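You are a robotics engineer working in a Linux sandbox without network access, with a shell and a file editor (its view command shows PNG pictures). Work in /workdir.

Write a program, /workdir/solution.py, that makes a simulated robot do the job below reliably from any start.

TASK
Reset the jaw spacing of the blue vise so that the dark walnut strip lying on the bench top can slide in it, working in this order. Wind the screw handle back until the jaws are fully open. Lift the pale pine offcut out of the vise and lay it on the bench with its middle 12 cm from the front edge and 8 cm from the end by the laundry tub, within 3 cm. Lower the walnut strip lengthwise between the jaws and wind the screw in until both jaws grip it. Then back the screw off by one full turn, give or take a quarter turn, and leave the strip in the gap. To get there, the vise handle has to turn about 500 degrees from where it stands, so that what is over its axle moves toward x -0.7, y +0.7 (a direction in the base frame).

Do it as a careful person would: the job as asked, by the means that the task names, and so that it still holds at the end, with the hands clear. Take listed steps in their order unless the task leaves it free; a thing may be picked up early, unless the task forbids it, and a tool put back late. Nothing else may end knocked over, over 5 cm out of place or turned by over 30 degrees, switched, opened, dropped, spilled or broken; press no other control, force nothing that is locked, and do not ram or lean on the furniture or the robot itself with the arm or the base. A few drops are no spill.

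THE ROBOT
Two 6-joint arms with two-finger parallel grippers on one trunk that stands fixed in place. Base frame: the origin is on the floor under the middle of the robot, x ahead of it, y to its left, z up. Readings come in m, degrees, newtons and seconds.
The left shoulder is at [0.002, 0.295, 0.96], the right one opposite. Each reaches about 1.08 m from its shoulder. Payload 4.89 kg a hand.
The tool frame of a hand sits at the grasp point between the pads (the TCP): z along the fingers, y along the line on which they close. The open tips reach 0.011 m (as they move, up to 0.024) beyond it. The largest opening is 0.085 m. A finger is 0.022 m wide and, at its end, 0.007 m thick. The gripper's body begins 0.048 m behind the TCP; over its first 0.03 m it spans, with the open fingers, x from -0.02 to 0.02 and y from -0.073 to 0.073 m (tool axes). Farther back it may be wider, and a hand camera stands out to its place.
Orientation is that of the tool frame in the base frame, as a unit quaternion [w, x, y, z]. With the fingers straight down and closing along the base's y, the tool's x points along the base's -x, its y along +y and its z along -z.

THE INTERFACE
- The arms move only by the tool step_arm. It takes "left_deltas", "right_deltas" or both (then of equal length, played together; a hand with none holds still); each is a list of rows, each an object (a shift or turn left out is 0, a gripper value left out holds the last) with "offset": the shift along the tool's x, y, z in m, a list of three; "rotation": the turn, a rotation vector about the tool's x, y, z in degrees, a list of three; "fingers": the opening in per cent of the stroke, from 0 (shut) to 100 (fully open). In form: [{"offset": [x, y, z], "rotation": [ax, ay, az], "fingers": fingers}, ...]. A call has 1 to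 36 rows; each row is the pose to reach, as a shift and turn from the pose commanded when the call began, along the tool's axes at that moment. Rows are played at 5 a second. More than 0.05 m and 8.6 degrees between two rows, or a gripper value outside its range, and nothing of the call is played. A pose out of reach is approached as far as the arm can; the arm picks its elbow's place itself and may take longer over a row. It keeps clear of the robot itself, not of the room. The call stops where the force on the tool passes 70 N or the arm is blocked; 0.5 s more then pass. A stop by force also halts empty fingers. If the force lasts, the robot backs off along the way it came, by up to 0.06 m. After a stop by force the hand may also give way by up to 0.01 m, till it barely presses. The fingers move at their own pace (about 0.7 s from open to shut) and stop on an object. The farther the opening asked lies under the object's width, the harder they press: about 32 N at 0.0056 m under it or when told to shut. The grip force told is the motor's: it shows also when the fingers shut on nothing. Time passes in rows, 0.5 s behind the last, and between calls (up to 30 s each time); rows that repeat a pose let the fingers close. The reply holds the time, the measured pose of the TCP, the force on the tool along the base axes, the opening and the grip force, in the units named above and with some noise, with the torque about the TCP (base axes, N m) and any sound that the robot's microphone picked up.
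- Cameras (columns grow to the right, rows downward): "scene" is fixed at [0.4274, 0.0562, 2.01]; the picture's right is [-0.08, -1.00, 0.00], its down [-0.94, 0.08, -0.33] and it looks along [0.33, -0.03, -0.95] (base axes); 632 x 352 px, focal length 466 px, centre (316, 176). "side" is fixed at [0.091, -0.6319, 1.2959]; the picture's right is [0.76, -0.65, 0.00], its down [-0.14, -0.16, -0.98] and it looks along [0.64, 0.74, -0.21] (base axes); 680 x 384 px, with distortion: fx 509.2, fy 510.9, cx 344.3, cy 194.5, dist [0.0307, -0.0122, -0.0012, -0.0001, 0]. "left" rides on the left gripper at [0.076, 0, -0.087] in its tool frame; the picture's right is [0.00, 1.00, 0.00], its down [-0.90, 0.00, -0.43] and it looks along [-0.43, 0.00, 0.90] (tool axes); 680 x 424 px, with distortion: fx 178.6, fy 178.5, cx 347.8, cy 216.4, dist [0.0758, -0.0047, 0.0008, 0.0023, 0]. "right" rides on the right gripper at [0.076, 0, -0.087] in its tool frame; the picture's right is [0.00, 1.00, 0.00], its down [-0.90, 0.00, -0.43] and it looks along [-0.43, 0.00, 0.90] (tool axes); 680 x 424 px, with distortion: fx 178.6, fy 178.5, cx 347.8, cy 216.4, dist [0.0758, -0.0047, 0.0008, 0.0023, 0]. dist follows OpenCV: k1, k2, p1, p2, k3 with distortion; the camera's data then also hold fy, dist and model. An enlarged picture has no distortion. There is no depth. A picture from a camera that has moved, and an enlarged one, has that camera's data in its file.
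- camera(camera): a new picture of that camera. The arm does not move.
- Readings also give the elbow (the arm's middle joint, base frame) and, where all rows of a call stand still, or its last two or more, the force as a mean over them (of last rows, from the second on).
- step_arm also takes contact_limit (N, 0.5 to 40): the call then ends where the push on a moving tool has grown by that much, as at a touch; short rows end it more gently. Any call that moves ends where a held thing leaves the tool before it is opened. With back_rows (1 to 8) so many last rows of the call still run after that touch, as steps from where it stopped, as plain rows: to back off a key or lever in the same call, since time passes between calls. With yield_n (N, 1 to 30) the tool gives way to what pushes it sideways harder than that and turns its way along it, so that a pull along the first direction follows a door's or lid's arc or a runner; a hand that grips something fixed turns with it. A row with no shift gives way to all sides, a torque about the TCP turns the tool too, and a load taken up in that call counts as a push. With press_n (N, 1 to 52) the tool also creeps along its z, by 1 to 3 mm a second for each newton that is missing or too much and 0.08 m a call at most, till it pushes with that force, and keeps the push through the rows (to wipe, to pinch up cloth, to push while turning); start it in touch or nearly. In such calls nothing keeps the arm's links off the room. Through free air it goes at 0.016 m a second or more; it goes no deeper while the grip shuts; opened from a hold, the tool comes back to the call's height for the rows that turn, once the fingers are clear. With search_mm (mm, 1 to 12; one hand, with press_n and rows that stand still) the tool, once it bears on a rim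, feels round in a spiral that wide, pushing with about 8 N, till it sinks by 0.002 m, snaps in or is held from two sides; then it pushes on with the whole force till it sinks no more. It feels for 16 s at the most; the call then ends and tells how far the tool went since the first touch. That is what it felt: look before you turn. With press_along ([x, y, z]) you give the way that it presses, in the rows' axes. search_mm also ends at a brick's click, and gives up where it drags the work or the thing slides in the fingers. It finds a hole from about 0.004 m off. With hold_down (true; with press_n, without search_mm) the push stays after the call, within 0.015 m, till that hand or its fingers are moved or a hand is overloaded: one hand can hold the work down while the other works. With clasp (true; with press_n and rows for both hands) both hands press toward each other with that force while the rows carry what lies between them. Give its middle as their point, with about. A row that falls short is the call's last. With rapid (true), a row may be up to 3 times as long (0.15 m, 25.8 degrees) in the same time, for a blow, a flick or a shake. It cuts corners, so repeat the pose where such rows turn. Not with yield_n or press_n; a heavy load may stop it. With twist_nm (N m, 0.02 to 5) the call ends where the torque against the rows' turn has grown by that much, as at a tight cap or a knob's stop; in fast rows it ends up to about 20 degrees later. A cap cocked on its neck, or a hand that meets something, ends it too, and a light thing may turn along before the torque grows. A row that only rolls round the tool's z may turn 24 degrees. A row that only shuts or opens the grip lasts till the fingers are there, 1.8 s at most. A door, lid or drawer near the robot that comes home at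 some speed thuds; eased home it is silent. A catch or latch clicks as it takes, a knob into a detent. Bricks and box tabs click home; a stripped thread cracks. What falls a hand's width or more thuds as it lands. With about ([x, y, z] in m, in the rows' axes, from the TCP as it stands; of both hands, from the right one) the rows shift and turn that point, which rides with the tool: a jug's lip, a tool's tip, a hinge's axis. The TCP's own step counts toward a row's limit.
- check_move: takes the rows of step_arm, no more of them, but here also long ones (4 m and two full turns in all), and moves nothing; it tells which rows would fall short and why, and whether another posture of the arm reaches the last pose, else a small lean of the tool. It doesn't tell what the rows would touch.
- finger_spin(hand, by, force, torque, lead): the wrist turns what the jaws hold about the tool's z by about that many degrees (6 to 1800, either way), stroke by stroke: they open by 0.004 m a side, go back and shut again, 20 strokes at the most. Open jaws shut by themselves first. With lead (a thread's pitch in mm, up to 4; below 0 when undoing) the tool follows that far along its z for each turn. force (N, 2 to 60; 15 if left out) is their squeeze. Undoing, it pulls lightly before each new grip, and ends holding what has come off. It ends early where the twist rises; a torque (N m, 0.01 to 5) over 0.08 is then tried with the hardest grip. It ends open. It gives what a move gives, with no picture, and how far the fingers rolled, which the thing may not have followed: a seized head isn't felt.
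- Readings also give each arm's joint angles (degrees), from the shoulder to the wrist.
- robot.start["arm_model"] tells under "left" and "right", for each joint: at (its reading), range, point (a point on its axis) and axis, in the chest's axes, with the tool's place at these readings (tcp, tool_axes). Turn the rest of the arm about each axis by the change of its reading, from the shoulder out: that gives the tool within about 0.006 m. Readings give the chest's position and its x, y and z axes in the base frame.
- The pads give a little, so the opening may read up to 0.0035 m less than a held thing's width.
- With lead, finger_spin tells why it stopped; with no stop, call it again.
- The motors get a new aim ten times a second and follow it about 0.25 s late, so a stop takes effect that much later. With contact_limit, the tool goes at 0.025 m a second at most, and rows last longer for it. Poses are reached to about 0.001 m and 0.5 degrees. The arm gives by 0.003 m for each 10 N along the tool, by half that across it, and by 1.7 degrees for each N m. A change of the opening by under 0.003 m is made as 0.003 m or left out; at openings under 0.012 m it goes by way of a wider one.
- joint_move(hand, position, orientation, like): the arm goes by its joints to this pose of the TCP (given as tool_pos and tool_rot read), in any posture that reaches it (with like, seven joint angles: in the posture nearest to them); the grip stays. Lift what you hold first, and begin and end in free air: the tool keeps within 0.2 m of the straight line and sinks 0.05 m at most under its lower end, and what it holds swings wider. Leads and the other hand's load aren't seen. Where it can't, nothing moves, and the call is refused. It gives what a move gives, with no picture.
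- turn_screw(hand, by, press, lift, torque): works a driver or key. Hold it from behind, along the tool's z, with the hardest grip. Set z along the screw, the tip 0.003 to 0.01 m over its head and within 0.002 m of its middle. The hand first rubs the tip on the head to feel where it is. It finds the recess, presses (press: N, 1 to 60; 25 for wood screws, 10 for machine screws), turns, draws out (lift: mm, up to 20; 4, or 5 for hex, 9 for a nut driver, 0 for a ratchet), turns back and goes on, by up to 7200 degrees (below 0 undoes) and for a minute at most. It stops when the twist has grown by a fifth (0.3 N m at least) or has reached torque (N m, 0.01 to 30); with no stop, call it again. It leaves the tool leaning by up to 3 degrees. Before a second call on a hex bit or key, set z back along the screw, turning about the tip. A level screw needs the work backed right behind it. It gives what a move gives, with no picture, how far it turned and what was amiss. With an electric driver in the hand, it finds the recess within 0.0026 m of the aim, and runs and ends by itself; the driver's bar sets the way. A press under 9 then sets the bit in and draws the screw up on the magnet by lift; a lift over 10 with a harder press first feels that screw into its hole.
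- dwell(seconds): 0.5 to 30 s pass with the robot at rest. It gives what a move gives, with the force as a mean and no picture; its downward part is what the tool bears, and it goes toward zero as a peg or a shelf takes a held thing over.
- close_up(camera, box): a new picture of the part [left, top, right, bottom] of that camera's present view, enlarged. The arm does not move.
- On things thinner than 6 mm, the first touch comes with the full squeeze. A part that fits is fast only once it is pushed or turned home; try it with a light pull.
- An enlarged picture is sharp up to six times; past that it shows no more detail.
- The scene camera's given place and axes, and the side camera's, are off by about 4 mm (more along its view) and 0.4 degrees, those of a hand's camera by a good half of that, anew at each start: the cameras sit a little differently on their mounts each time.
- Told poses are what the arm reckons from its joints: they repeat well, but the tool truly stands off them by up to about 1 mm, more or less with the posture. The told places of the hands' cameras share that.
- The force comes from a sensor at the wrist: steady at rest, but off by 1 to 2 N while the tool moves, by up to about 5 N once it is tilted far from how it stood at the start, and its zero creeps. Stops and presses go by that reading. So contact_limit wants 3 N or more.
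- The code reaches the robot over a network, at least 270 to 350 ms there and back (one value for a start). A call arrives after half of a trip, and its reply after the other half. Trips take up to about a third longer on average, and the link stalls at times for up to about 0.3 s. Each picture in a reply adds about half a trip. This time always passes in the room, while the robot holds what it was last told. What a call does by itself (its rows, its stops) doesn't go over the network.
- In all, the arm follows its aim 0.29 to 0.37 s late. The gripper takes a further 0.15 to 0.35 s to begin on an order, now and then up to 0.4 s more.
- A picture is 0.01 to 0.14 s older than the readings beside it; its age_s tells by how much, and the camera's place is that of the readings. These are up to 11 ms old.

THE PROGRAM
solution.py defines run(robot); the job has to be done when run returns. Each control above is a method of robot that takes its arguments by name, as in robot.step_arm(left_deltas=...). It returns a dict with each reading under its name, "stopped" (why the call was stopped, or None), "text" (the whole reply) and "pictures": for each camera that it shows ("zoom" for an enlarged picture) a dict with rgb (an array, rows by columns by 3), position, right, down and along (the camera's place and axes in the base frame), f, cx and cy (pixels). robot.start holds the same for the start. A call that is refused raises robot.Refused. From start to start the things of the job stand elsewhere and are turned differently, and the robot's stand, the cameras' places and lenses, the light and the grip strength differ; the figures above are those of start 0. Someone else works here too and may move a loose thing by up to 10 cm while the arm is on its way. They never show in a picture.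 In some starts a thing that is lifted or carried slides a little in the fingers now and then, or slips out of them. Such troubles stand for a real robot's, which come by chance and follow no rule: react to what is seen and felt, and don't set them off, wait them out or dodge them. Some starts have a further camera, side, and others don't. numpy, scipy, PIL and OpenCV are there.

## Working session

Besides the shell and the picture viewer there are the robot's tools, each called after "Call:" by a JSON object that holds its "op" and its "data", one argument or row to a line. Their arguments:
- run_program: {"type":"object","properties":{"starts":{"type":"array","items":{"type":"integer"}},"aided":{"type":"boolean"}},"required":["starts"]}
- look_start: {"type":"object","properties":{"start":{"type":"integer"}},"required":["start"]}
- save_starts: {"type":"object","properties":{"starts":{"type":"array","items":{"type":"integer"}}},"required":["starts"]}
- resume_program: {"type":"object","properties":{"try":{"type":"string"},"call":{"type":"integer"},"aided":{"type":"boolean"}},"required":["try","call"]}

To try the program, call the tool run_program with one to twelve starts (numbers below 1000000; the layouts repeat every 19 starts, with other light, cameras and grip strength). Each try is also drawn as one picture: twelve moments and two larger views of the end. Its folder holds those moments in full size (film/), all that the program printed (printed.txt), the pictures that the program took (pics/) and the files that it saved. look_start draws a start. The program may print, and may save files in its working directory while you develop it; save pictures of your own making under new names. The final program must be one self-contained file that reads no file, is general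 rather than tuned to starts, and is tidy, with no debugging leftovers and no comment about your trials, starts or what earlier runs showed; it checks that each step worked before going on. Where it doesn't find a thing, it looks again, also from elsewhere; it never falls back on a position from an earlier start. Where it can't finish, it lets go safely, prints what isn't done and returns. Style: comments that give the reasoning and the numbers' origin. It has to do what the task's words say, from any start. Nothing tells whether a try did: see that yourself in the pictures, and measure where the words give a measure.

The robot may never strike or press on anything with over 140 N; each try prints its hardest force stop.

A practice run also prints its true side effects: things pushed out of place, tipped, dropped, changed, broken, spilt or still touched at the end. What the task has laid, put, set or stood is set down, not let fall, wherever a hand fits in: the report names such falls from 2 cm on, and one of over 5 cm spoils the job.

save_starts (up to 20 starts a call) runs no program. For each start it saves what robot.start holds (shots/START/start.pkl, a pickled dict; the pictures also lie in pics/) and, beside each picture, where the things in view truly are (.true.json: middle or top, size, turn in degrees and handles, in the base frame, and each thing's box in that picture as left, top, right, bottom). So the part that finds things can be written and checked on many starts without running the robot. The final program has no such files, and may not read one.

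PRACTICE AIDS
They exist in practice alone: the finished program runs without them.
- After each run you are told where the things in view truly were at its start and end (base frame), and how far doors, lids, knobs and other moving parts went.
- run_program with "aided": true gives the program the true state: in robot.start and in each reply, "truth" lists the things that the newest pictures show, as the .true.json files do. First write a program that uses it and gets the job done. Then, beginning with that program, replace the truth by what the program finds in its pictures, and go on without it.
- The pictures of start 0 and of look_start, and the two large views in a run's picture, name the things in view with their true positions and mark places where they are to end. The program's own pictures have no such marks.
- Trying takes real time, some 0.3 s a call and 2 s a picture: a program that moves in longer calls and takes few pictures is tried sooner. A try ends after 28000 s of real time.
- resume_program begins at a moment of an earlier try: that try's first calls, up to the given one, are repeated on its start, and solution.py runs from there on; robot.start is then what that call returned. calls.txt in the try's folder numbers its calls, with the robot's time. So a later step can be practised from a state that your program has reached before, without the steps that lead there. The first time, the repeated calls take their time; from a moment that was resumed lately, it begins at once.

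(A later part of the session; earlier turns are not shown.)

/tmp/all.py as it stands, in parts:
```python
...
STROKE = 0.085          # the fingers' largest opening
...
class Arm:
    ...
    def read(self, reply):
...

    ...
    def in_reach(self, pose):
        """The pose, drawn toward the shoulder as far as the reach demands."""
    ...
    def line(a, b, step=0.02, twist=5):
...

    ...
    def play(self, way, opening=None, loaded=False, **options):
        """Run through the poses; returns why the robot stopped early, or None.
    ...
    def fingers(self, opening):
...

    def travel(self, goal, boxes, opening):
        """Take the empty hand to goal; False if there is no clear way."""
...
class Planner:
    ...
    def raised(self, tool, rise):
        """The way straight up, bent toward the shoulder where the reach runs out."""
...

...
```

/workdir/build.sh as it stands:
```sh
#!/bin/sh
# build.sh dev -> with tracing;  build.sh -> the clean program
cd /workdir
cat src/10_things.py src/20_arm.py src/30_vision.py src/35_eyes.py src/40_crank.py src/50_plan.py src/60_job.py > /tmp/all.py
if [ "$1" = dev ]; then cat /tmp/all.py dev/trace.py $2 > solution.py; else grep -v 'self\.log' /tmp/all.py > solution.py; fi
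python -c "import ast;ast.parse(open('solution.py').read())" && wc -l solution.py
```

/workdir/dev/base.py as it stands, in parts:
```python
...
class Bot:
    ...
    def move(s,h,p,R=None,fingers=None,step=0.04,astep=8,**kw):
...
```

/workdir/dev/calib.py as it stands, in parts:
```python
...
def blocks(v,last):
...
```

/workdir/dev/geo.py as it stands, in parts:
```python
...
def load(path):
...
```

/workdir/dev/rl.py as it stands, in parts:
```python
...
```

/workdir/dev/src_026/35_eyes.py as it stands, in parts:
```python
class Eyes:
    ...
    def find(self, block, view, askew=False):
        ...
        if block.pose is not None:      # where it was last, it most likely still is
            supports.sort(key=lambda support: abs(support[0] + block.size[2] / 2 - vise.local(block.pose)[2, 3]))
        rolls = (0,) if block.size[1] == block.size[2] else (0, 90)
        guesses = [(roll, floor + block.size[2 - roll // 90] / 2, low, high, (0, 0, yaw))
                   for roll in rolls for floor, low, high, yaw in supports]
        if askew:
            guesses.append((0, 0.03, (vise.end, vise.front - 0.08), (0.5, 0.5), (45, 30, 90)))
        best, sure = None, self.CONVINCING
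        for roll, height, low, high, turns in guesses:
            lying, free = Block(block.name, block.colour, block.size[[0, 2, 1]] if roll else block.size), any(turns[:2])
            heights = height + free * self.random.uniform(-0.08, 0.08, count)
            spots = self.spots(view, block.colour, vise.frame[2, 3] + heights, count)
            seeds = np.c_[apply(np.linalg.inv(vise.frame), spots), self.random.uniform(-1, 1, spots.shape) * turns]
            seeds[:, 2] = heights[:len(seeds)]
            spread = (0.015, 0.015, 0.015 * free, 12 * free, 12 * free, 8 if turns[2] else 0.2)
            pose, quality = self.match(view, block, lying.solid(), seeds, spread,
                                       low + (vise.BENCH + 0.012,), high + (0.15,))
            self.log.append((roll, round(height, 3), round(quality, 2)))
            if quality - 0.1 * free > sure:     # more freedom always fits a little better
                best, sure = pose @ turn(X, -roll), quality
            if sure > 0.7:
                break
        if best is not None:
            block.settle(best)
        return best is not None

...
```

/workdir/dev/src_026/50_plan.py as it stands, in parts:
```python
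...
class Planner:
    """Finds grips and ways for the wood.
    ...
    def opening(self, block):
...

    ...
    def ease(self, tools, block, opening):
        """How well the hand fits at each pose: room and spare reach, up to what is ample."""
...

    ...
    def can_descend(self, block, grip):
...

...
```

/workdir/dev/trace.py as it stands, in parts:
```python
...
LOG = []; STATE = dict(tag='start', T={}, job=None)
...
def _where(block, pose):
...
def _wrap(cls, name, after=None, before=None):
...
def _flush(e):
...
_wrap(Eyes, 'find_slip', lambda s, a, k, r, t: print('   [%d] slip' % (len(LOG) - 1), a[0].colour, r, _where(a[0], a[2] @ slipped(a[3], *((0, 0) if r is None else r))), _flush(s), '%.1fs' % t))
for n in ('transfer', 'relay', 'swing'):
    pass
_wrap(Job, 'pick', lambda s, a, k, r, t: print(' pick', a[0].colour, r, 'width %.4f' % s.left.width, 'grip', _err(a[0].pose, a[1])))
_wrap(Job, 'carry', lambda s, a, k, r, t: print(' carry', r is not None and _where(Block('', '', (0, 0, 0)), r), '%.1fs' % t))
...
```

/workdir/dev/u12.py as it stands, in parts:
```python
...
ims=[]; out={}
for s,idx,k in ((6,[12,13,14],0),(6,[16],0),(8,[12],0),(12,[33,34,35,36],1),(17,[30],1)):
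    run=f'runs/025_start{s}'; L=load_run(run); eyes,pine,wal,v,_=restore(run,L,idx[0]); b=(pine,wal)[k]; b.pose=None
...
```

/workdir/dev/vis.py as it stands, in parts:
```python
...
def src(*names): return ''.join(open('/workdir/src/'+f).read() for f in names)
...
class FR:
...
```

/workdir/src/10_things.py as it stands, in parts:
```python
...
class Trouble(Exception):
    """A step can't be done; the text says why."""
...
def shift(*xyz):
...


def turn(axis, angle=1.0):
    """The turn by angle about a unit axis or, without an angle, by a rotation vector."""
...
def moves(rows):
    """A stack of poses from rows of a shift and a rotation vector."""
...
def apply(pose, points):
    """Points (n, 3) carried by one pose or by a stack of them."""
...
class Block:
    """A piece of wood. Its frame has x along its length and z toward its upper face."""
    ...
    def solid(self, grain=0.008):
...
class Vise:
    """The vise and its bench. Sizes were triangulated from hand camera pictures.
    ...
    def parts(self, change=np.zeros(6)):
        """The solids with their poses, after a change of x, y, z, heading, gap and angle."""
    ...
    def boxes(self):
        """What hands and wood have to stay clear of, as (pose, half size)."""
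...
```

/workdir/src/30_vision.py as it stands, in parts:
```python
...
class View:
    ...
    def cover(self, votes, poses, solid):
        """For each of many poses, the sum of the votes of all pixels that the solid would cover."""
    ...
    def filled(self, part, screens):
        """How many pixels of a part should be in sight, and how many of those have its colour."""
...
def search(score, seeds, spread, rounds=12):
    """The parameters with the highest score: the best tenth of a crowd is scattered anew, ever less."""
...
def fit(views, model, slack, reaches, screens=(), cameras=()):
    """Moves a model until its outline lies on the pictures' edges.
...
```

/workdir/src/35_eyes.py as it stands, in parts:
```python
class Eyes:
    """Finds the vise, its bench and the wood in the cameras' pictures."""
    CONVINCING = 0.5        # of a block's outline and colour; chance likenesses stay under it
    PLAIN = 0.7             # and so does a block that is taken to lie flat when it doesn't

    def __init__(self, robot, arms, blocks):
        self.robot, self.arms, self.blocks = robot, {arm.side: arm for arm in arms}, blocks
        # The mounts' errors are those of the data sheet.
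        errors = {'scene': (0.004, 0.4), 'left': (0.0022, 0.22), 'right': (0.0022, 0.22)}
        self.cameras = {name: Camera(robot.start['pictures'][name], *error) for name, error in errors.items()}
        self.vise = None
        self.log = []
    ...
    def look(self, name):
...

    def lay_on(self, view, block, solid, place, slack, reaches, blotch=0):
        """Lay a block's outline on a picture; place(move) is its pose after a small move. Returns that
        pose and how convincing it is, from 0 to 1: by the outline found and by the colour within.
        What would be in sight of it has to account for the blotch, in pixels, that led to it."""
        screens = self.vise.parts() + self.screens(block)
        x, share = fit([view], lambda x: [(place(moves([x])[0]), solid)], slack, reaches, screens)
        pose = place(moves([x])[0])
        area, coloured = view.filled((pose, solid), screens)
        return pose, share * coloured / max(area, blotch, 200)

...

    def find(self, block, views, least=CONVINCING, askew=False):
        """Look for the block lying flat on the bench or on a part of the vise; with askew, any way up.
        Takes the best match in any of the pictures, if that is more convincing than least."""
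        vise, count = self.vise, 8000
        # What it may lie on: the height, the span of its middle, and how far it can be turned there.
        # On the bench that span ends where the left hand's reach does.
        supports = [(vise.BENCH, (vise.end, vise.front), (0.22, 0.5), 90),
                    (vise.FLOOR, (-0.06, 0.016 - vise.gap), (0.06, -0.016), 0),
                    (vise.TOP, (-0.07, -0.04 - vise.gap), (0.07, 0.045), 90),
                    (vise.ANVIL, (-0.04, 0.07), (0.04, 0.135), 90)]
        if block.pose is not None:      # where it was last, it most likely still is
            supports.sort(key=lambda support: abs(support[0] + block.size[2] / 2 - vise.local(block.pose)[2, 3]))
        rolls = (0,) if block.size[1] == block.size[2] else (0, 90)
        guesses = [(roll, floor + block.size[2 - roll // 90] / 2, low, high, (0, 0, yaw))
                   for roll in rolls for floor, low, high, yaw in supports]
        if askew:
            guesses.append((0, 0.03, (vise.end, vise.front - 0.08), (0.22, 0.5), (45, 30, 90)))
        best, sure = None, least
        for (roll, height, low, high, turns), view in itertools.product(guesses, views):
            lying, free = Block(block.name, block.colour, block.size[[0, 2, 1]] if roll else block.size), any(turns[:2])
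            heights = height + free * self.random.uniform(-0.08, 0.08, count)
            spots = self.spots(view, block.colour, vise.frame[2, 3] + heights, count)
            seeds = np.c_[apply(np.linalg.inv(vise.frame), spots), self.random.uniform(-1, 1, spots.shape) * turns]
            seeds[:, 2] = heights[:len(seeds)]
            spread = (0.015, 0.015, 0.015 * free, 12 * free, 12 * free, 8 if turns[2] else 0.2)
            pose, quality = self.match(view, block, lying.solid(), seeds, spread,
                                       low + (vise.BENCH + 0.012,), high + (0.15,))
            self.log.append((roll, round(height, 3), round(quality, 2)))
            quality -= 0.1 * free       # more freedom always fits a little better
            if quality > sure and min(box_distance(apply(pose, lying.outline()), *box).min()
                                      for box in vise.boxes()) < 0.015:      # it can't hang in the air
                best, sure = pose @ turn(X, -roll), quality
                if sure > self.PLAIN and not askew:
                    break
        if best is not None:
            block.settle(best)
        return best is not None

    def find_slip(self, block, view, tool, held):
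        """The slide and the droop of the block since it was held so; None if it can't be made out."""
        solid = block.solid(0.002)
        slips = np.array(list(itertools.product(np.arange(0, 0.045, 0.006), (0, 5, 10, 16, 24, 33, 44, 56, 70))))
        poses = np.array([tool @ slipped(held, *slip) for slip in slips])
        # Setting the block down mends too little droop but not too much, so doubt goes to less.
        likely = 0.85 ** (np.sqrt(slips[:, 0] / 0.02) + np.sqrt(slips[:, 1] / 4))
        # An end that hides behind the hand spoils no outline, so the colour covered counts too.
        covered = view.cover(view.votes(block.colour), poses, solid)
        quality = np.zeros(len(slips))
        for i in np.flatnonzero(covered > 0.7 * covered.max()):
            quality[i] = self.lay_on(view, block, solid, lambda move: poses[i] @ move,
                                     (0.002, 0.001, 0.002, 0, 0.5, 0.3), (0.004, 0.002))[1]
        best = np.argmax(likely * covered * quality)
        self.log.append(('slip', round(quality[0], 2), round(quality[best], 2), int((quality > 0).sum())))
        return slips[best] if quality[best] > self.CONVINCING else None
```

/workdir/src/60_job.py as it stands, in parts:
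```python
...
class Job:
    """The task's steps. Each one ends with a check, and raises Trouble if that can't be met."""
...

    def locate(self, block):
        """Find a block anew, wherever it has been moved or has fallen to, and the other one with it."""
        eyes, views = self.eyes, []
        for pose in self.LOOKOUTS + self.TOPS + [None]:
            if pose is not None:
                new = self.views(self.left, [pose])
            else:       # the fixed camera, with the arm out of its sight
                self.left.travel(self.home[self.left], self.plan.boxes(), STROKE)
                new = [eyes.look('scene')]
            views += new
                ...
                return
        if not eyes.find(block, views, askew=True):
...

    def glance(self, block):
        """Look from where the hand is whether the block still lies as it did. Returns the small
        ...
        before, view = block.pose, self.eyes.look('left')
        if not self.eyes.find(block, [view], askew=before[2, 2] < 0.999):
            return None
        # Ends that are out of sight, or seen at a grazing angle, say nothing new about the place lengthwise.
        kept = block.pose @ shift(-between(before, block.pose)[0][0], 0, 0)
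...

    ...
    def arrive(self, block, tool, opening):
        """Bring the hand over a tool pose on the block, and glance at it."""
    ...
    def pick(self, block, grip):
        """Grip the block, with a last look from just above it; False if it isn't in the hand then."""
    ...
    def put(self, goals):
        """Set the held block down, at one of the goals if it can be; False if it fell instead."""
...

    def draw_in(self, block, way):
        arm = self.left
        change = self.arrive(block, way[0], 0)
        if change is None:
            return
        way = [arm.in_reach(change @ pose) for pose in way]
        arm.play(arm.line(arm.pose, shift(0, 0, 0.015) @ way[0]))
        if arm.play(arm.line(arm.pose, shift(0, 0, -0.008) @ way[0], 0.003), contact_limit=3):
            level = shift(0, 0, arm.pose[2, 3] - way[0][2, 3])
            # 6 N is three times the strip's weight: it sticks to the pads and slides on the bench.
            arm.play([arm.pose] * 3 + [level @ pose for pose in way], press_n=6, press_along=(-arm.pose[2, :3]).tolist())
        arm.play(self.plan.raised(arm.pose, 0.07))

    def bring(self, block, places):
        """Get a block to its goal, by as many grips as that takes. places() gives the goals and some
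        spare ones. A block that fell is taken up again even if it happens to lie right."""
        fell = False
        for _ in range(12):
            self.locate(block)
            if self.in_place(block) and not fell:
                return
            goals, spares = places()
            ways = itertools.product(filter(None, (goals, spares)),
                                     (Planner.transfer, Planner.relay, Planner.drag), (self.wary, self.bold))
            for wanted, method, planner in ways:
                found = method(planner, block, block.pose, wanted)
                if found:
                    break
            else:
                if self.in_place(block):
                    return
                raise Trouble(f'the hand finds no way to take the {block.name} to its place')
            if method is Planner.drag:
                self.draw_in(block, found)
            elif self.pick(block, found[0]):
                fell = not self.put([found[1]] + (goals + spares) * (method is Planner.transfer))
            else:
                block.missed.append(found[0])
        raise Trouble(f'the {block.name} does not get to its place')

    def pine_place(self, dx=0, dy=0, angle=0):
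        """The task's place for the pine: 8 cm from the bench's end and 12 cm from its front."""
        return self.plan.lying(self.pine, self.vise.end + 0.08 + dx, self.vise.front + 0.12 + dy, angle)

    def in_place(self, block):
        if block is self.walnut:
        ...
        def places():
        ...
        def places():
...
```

View /workdir/dev/a.png

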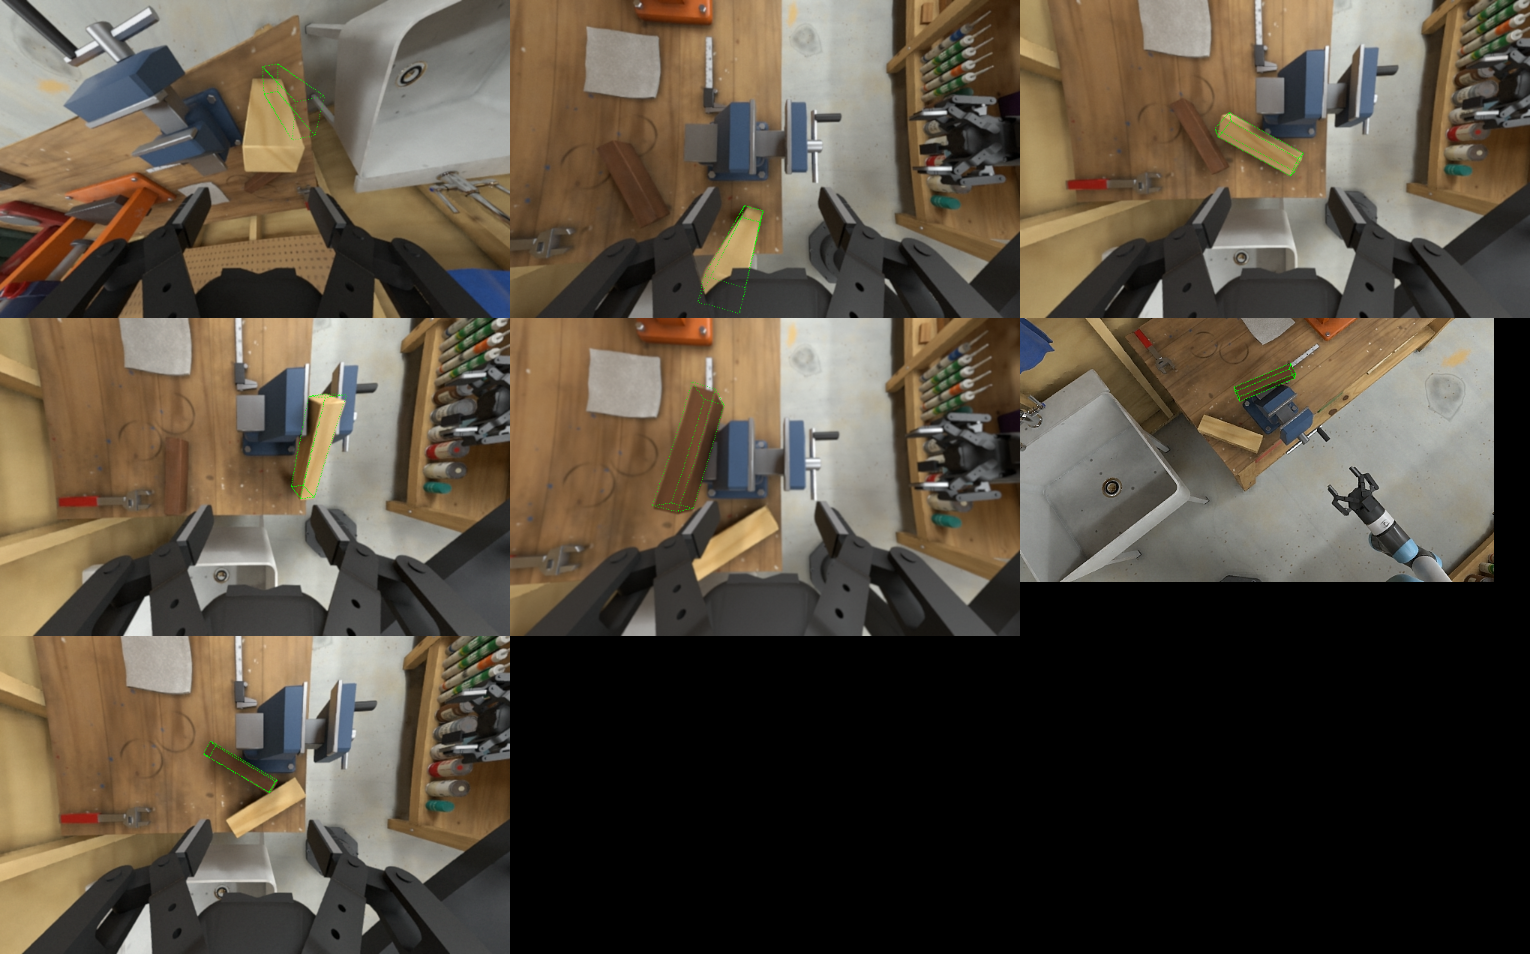

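```bash
cd /workdir; python - <<'EOF'
p='src/35_eyes.py'; s=open(p).read()
old=s[s.index('    def lay_on('):s.index('    def find(self, block, views')]
new='''    def lay_on(self, views, block, solid, place, slack, reaches, blotch=0):
        """Lay a block's outline on the pictures; place(move) is its pose after a small move. Returns
        that pose and how convincing it is, from 0 to 1: by the outline found and by the colour within.
        What would be in sight of it has to account for the blotch, in pixels, that led to it."""
        screens = self.vise.parts() + self.screens(block)
        x, share = fit(views, lambda x: [(place(moves([x])[0]), solid)], slack, reaches, screens)
        pose = place(moves([x])[0])
        area, coloured = np.sum([view.filled((pose, solid), screens) for view in views], axis=0)
        return pose, share * coloured / max(area, blotch, 200)

    def match(self, views, block, solid, seeds, spread, low, high):
        """The pose, in the span from low to high in the vise's frame, that best explains the block's
        colour, and how convincing it is. spread tells which ways the block may move."""
        frame, votes = self.vise.frame, {view: view.votes(block.colour) for view in views}

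        def inside(x):
            # Close to a lens a few patches of skin would outvote everything else.
            off = [np.linalg.norm(apply(frame, x[:, :3]) - view.pose[:3, 3], axis=1) > 0.12 for view in views]
            return np.all(off, axis=0) & ((x[:, :3] >= low) & (x[:, :3] <= high)).all(1)

        def score(x):
            poses = frame @ moves(x)
            pixels = sum(view.cover(votes[view], poses, solid) for view in views)
            # A slight pull toward the last known place settles what the pictures leave open.
            pull = 0 if block.pose is None else np.linalg.norm(poses[:, :3, 3] - block.pose[:3, 3], axis=1)
            return np.where(inside(x), pixels * (1 - 0.5 * np.minimum(pull, 0.1)), -np.inf)

        seeds = self.random.permutation(seeds[inside(seeds)])[:1500]
        best, pixels = search(score, seeds, spread) if len(seeds) else (None, 0)
        if pixels < 100:
            return None, 0.0
        rough = frame @ moves([best])[0]
        return self.lay_on(views, block, solid, lambda move: rough @ move, np.multiply(spread, 0.5),
                           (0.008, 0.004, 0.003), 0.9 * pixels)

'''
s=s.replace(old,new)
s=s.replace('''        """Look for the block lying flat on the bench or on a part of the vise; with askew, any way up.
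        Takes the best match in any of the pictures, if that is more convincing than least."""''','''        """Look for the block lying flat on the bench or on a part of the vise; with askew, any way up.
        Takes the pose that suits all the pictures best, if it is more convincing than least."""''')
old=s[s.index('        for (roll, height, low, high, turns), view in'):s.index('        if best is not None:\n            block.settle')]
new='''        for roll, height, low, high, turns in guesses:
            lying, free = Block(block.name, block.colour, block.size[[0, 2, 1]] if roll else block.size), any(turns[:2])
            heights = vise.frame[2, 3] + height + free * self.random.uniform(-0.08, 0.08, count)
            spots = np.concatenate([self.spots(view, block.colour, heights, count) for view in views])
            seeds = np.c_[apply(np.linalg.inv(vise.frame), spots), self.random.uniform(-1, 1, spots.shape) * turns]
            spread = (0.015, 0.015, 0.015 * free, 12 * free, 12 * free, 8 if turns[2] else 0.2)
            pose, quality = self.match(views, block, lying.solid(), seeds, spread,
                                       low + (height - 0.001 - 0.09 * free,), high + (height + 0.001 + 0.12 * free,))
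            self.log.append((roll, round(height, 3), round(quality, 2)))
            if quality - 0.1 * free > sure:     # more freedom always fits a little better
                best, sure = pose @ turn(X, -roll), quality
                if sure > self.PLAIN and not askew:
                    break
'''
s=s.replace(old,new).replace("self.lay_on(view, block, solid, lambda move: poses[i]","self.lay_on([view], block, solid, lambda move: poses[i]")
s=s.replace("(0.22, 0.5), (45, 30, 90)))","(0.22, 0.5), (45, 45, 90)))")
open(p,'w').write(s)
EOF
sed -i 's/(6,\[16\],0)/(6,[16,17,18],0)/' dev/u12.py; python dev/u12.py; grep -n 'def on_plane' -A8 src/30_vision.py
```

```text
6 False [] 12.1s
6 True [(0.0, -0.04, 0.5), (0.0, 0.03, 0.98)] 11.5s
    [-0.0964  0.1327 -0.0398] [ 61.3973  -0.7658 -29.6202] [0.22  0.06  0.038] err [-0.6501  0.4895 -1.7289] 61 -164.0
8 True [(90.0, -0.051, 0.53), (0.0, 0.03, 0.81)] 5.3s
    [-0.0748 -0.0386  0.0036] [ -3.7442 -24.1456  13.1919] [0.22  0.038 0.06 ] err [  2.1288 -16.2122 -18.8653] 38 139.0
12 True [(0.0, 0.054, 0.84), (0.0, 0.03, 0.85)] 9.8s
    [0.0087 0.1039 0.054 ] [-14.5106   0.       0.    ] [0.2   0.038 0.038] err [-1.0723  0.9026 -2.5603] 90 120.0
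17 True [(0.0, -0.051, 0.88), (0.0, 0.03, 0.94)] 1.5s
    [-0.0614  0.1316 -0.051 ] [59.6635  0.      0.    ] [0.2   0.038 0.038] err [  1.2909  -0.8415 -21.7471] 13 -167.0
69:    def on_plane(self, pixels, height):
70-        """The points at these heights that the pixels show."""
71-        matrix = np.array([[self.focal[0], 0, self.centre[0]], [0, self.focal[1], self.centre[1]], [0, 0, 1]])
72-        flat = cv2.undistortPoints(np.asarray(pixels, float)[:, None], matrix, self.lens)[:, 0]
73-        pose = self.pose
74-        rays = np.c_[flat, np.ones(len(flat))] @ pose[:3, :3].T
75-        return pose[:3, 3] + rays * ((height - pose[2, 3]) / np.minimum(rays[:, 2], -0.05))[:, None]
76-
77-    @staticmethod
```

```bash
cd /workdir; sed -i 's/quality - 0.1 \* free > sure:     # more/quality - 0.05 * free > sure:        # more/' src/35_eyes.py; python dev/u12.py | tail -2; cat > dev/u13.py <<'EOF'
exec(open('/workdir/dev/rl.py').read()); exec(src('40_crank.py','50_plan.py','60_job.py'))
A=pickle.load(open('dev/askew.pkl','rb'))
def mkjob(s,vd,bl):
    st=pickle.load(open(f'shots/{s}/start.pkl','rb')); job=Job(FR(st)); job.vise=job.eyes.vise=Vise(None); job.vise.__dict__.update(vd)
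    for b,(p,sz) in zip(job.blocks,bl): b.pose,b.size=p,sz
    job.wary,job.bold,job.plan=(Planner(job.left,job.vise,job.blocks,m) for m in (.003,0,-.002))
    return job
class Got(Exception): pass
def places_of(job,k):
    got=[]; job.bring=lambda b,p: got.append(p); (job.lay_pine,job.seat_walnut)[k](); return got[0]()
if __name__=='__main__':
  for (s,i),d in A.items():
    vd,bl,k=pickle.loads(d); job=mkjob(s,vd,bl); b=job.blocks[k]; goals,spares=places_of(job,k)
    res=[]
    for name in ('transfer','relay','drag'):
        t=time.time(); f=getattr(job.bold,name)(b,b.pose,goals+spares); res.append((name,f is not None,round(time.time()-t,1)))
        if f is not None: break
    holds=job.bold.holds(*b.size)[0]; e=job.bold.ease(b.pose@holds,b,job.bold.opening(b))
    print(s,i,b.name,res,'grips',int((e>-1).sum()),'descend',sum(job.bold.can_descend(b,b.pose@h) for h in holds[e>-1][:60]))
EOF
python dev/u13.py
```

```text
17 True [(0.0, -0.051, 0.88), (0.0, 0.03, 0.94)] 1.6s
    [-0.0642  0.1319 -0.0215] [58.019  16.2897 -2.2662] [0.2   0.038 0.038] err [-0.4212  1.3946  7.7044] 13 -167.0
6 16 pine offcut [('transfer', True, 0.1)] grips 2 descend 2
8 12 pine offcut [('transfer', True, 0.3)] grips 128 descend 60
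12 33 walnut strip [('transfer', True, 0.1)] grips 62 descend 60
17 30 walnut strip [('transfer', True, 0.1)] grips 16 descend 16
```

```bash
cd /workdir; python - <<'EOF'
p='src/35_eyes.py'; s=open(p).read()
s=s.replace('''    def find_slip(''','''    def confirm(self, block, view):
        """Whether the block is seen within a few mm of where it was; corrects its pose by that."""
        pose, quality = self.lay_on([view], block, block.solid(), lambda move: block.pose @ move,
                                    (0.002, 0.002, 0.002, 1, 1, 1), (0.008, 0.004, 0.003))
        self.log.append(('confirm', round(quality, 2)))
        if quality > self.CONVINCING:
            block.pose = pose
        return quality > self.CONVINCING

    def find_slip(''')
s=s.replace("PLAIN = 0.7             # and so does a block that is taken to lie flat when it doesn't","PLAIN = 0.7             # a match that needs no second picture")
open(p,'w').write(s)

p='src/60_job.py'; s=open(p).read()
old=s[s.index('    def locate('):s.index('    def glance(')]
new='''    def locate(self, block, thorough=False):
        """Find a block anew, wherever it has been moved or has fallen to, and the other one with it.
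        One picture will do for a block that plainly lies flat; how one leans takes all of them."""
        eyes = self.eyes
        for _ in range(2):
            views = []
            for pose in self.LOOKOUTS + self.TOPS + [None]:
                if pose is None:        # the fixed camera, with the arm out of its sight
                    self.left.travel(self.home[self.left], self.plan.boxes(), STROKE)
                new = [eyes.look('scene')] if pose is None else self.views(self.left, [pose])
                views += new
                if new and block in [each for each in self.blocks if eyes.find(each, new, eyes.PLAIN)] and not thorough:
                    return
            if eyes.find(block, views, askew=True):
                return
            thorough = False
        raise Trouble(f'the {block.name} is nowhere to be seen')

'''
s=s.replace(old,new)
s=s.replace('''        if not self.eyes.find(block, [view], askew=before[2, 2] < 0.999):
            return None
''','''        flat = before[2, 2] > 0.99999
        if not (self.eyes.find(block, [view]) if flat else self.eyes.confirm(block, view)):
            return None
''')
old=s[s.index('    def bring('):s.index('    def pine_place(')]
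new='''    def bring(self, block, places):
        """Get a block to its goal, by as many grips as that takes. places() gives the goals and some
        spare ones. A block that fell is taken up again even if it happens to lie right, and whatever
        goes wrong is followed by a thorough look."""
        fell = doubt = False
        for _ in range(12):
            self.locate(block, doubt)
            if self.in_place(block) and not fell:
                return
            goals, spares = places()
            ways = itertools.product(filter(None, (goals, spares)),
                                     (Planner.transfer, Planner.relay, Planner.drag), (self.wary, self.bold))
            found = None
            for wanted, method, planner in ways:
                found = method(planner, block, block.pose, wanted)
                if found:
                    break
            if not found:
                if doubt:
                    break
                doubt = True
            elif method is Planner.drag:
                doubt = not self.draw_in(block, found)
            elif self.pick(block, found[0]):
                fell = doubt = not self.put([found[1]] + (goals + spares) * (method is Planner.transfer))
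            else:
                block.missed.append(found[0])
                doubt = True
        if not self.in_place(block):
            raise Trouble(f'the hand finds no way to take the {block.name} to its place')

'''
s=s.replace(old,new)
old=s[s.index('    def draw_in('):s.index('    def bring(')]
new='''    def draw_in(self, block, way):
        """Drag the block by the shut fingertips; False if it isn't found under them."""
        arm = self.left
        change = self.arrive(block, way[0], 0)
        if change is None:
            return False
        way = [arm.in_reach(change @ pose) for pose in way]
        arm.play(arm.line(arm.pose, shift(0, 0, 0.015) @ way[0]))
        touched = bool(arm.play(arm.line(arm.pose, shift(0, 0, -0.008) @ way[0], 0.003), contact_limit=3))
        if touched:
            level = shift(0, 0, arm.pose[2, 3] - way[0][2, 3])
            # 6 N is three times the strip's weight: it sticks to the pads and slides on the bench.
            arm.play([arm.pose] * 3 + [level @ pose for pose in way], press_n=6, press_along=(-arm.pose[2, :3]).tolist())
        arm.play(self.plan.raised(arm.pose, 0.07))
        return touched

'''
s=s.replace(old,new)
open(p,'w').write(s)
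p='dev/trace.py'; s=open(p).read()
s=s.replace("for n in ('transfer', 'relay', 'swing'):\n    pass\n","_wrap(Eyes, 'confirm', lambda s, a, k, r, t: print('   [%d] confirm' % (len(LOG) - 1), r, _where(a[0], a[0].pose), _flush(s)))\n")
open(p,'w').write(s)
EOF
sed -n '/def bring/,/def pine_place/p' src/60_job.py
```

```text
    def bring(self, block, places):
        """Get a block to its goal, by as many grips as that takes. places() gives the goals and some
        spare ones. A block that fell is taken up again even if it happens to lie right, and whatever
        goes wrong is followed by a thorough look."""
        fell = doubt = False
        for _ in range(12):
            self.locate(block, doubt)
            if self.in_place(block) and not fell:
                return
            goals, spares = places()
            ways = itertools.product(filter(None, (goals, spares)),
                                     (Planner.transfer, Planner.relay, Planner.drag), (self.wary, self.bold))
            found = None
            for wanted, method, planner in ways:
                found = method(planner, block, block.pose, wanted)
                if found:
                    break
            if not found:
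                if doubt:
                    break
                doubt = True
            elif method is Planner.drag:
                doubt = not self.draw_in(block, found)
            elif self.pick(block, found[0]):
                fell = doubt = not self.put([found[1]] + (goals + spares) * (method is Planner.transfer))
            else:
                block.missed.append(found[0])
                doubt = True
        if not self.in_place(block):
            raise Trouble(f'the hand finds no way to take the {block.name} to its place')

    def pine_place(self, dx=0, dy=0, angle=0):
```

```bash
cd /workdir; python - <<'EOF'
p='src/60_job.py'; s=open(p).read()
s=s.replace('''        if not self.in_place(block):
            raise Trouble(f'the hand finds no way''','''        if block.pose is None or not self.in_place(block):
            raise Trouble(f'the hand finds no way''')
open(p,'w').write(s)
EOF
cat > dev/inject.py <<'EOF'


# ================= fault injection
FAULTS = {'pine': 1, 'walnut': 1}
_RNG = []
_move_load = Job.move_load
import sys as _sys
def _faulty(self, way, **options):
    if not _RNG: _RNG.append(np.random.default_rng(LOG[0]['sum'] % 100000))
    f = _sys._getframe(1)
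    pine = self.load.colour == 'pine'
    if f.f_code.co_name == 'carry' and f.f_locals['lifted'] != pine and len(way) > 5 and FAULTS[self.load.colour] > 0:
        FAULTS[self.load.colour] -= 1
        frac = _RNG[0].uniform(*{'pine': (0.6, 1.0), 'walnut': (0.4, 1.0)}[self.load.colour])
        _move_load(self, way[:max(int(frac * len(way)), 1)])
        print(' INJECT drop at %.2f' % frac, _where(Block('', '', (0, 0, 0)), self.load.pose))
        self.left.fingers(0.05); self.left.fingers(0)
        return _move_load(self, [self.left.pose])
    return _move_load(self, way, **options)
Job.move_load = _faulty
Job.clamp = Job.back_off = Job.review = lambda self: None
EOF
./build.sh dev dev/inject.py
```

```text
1804 solution.py
```

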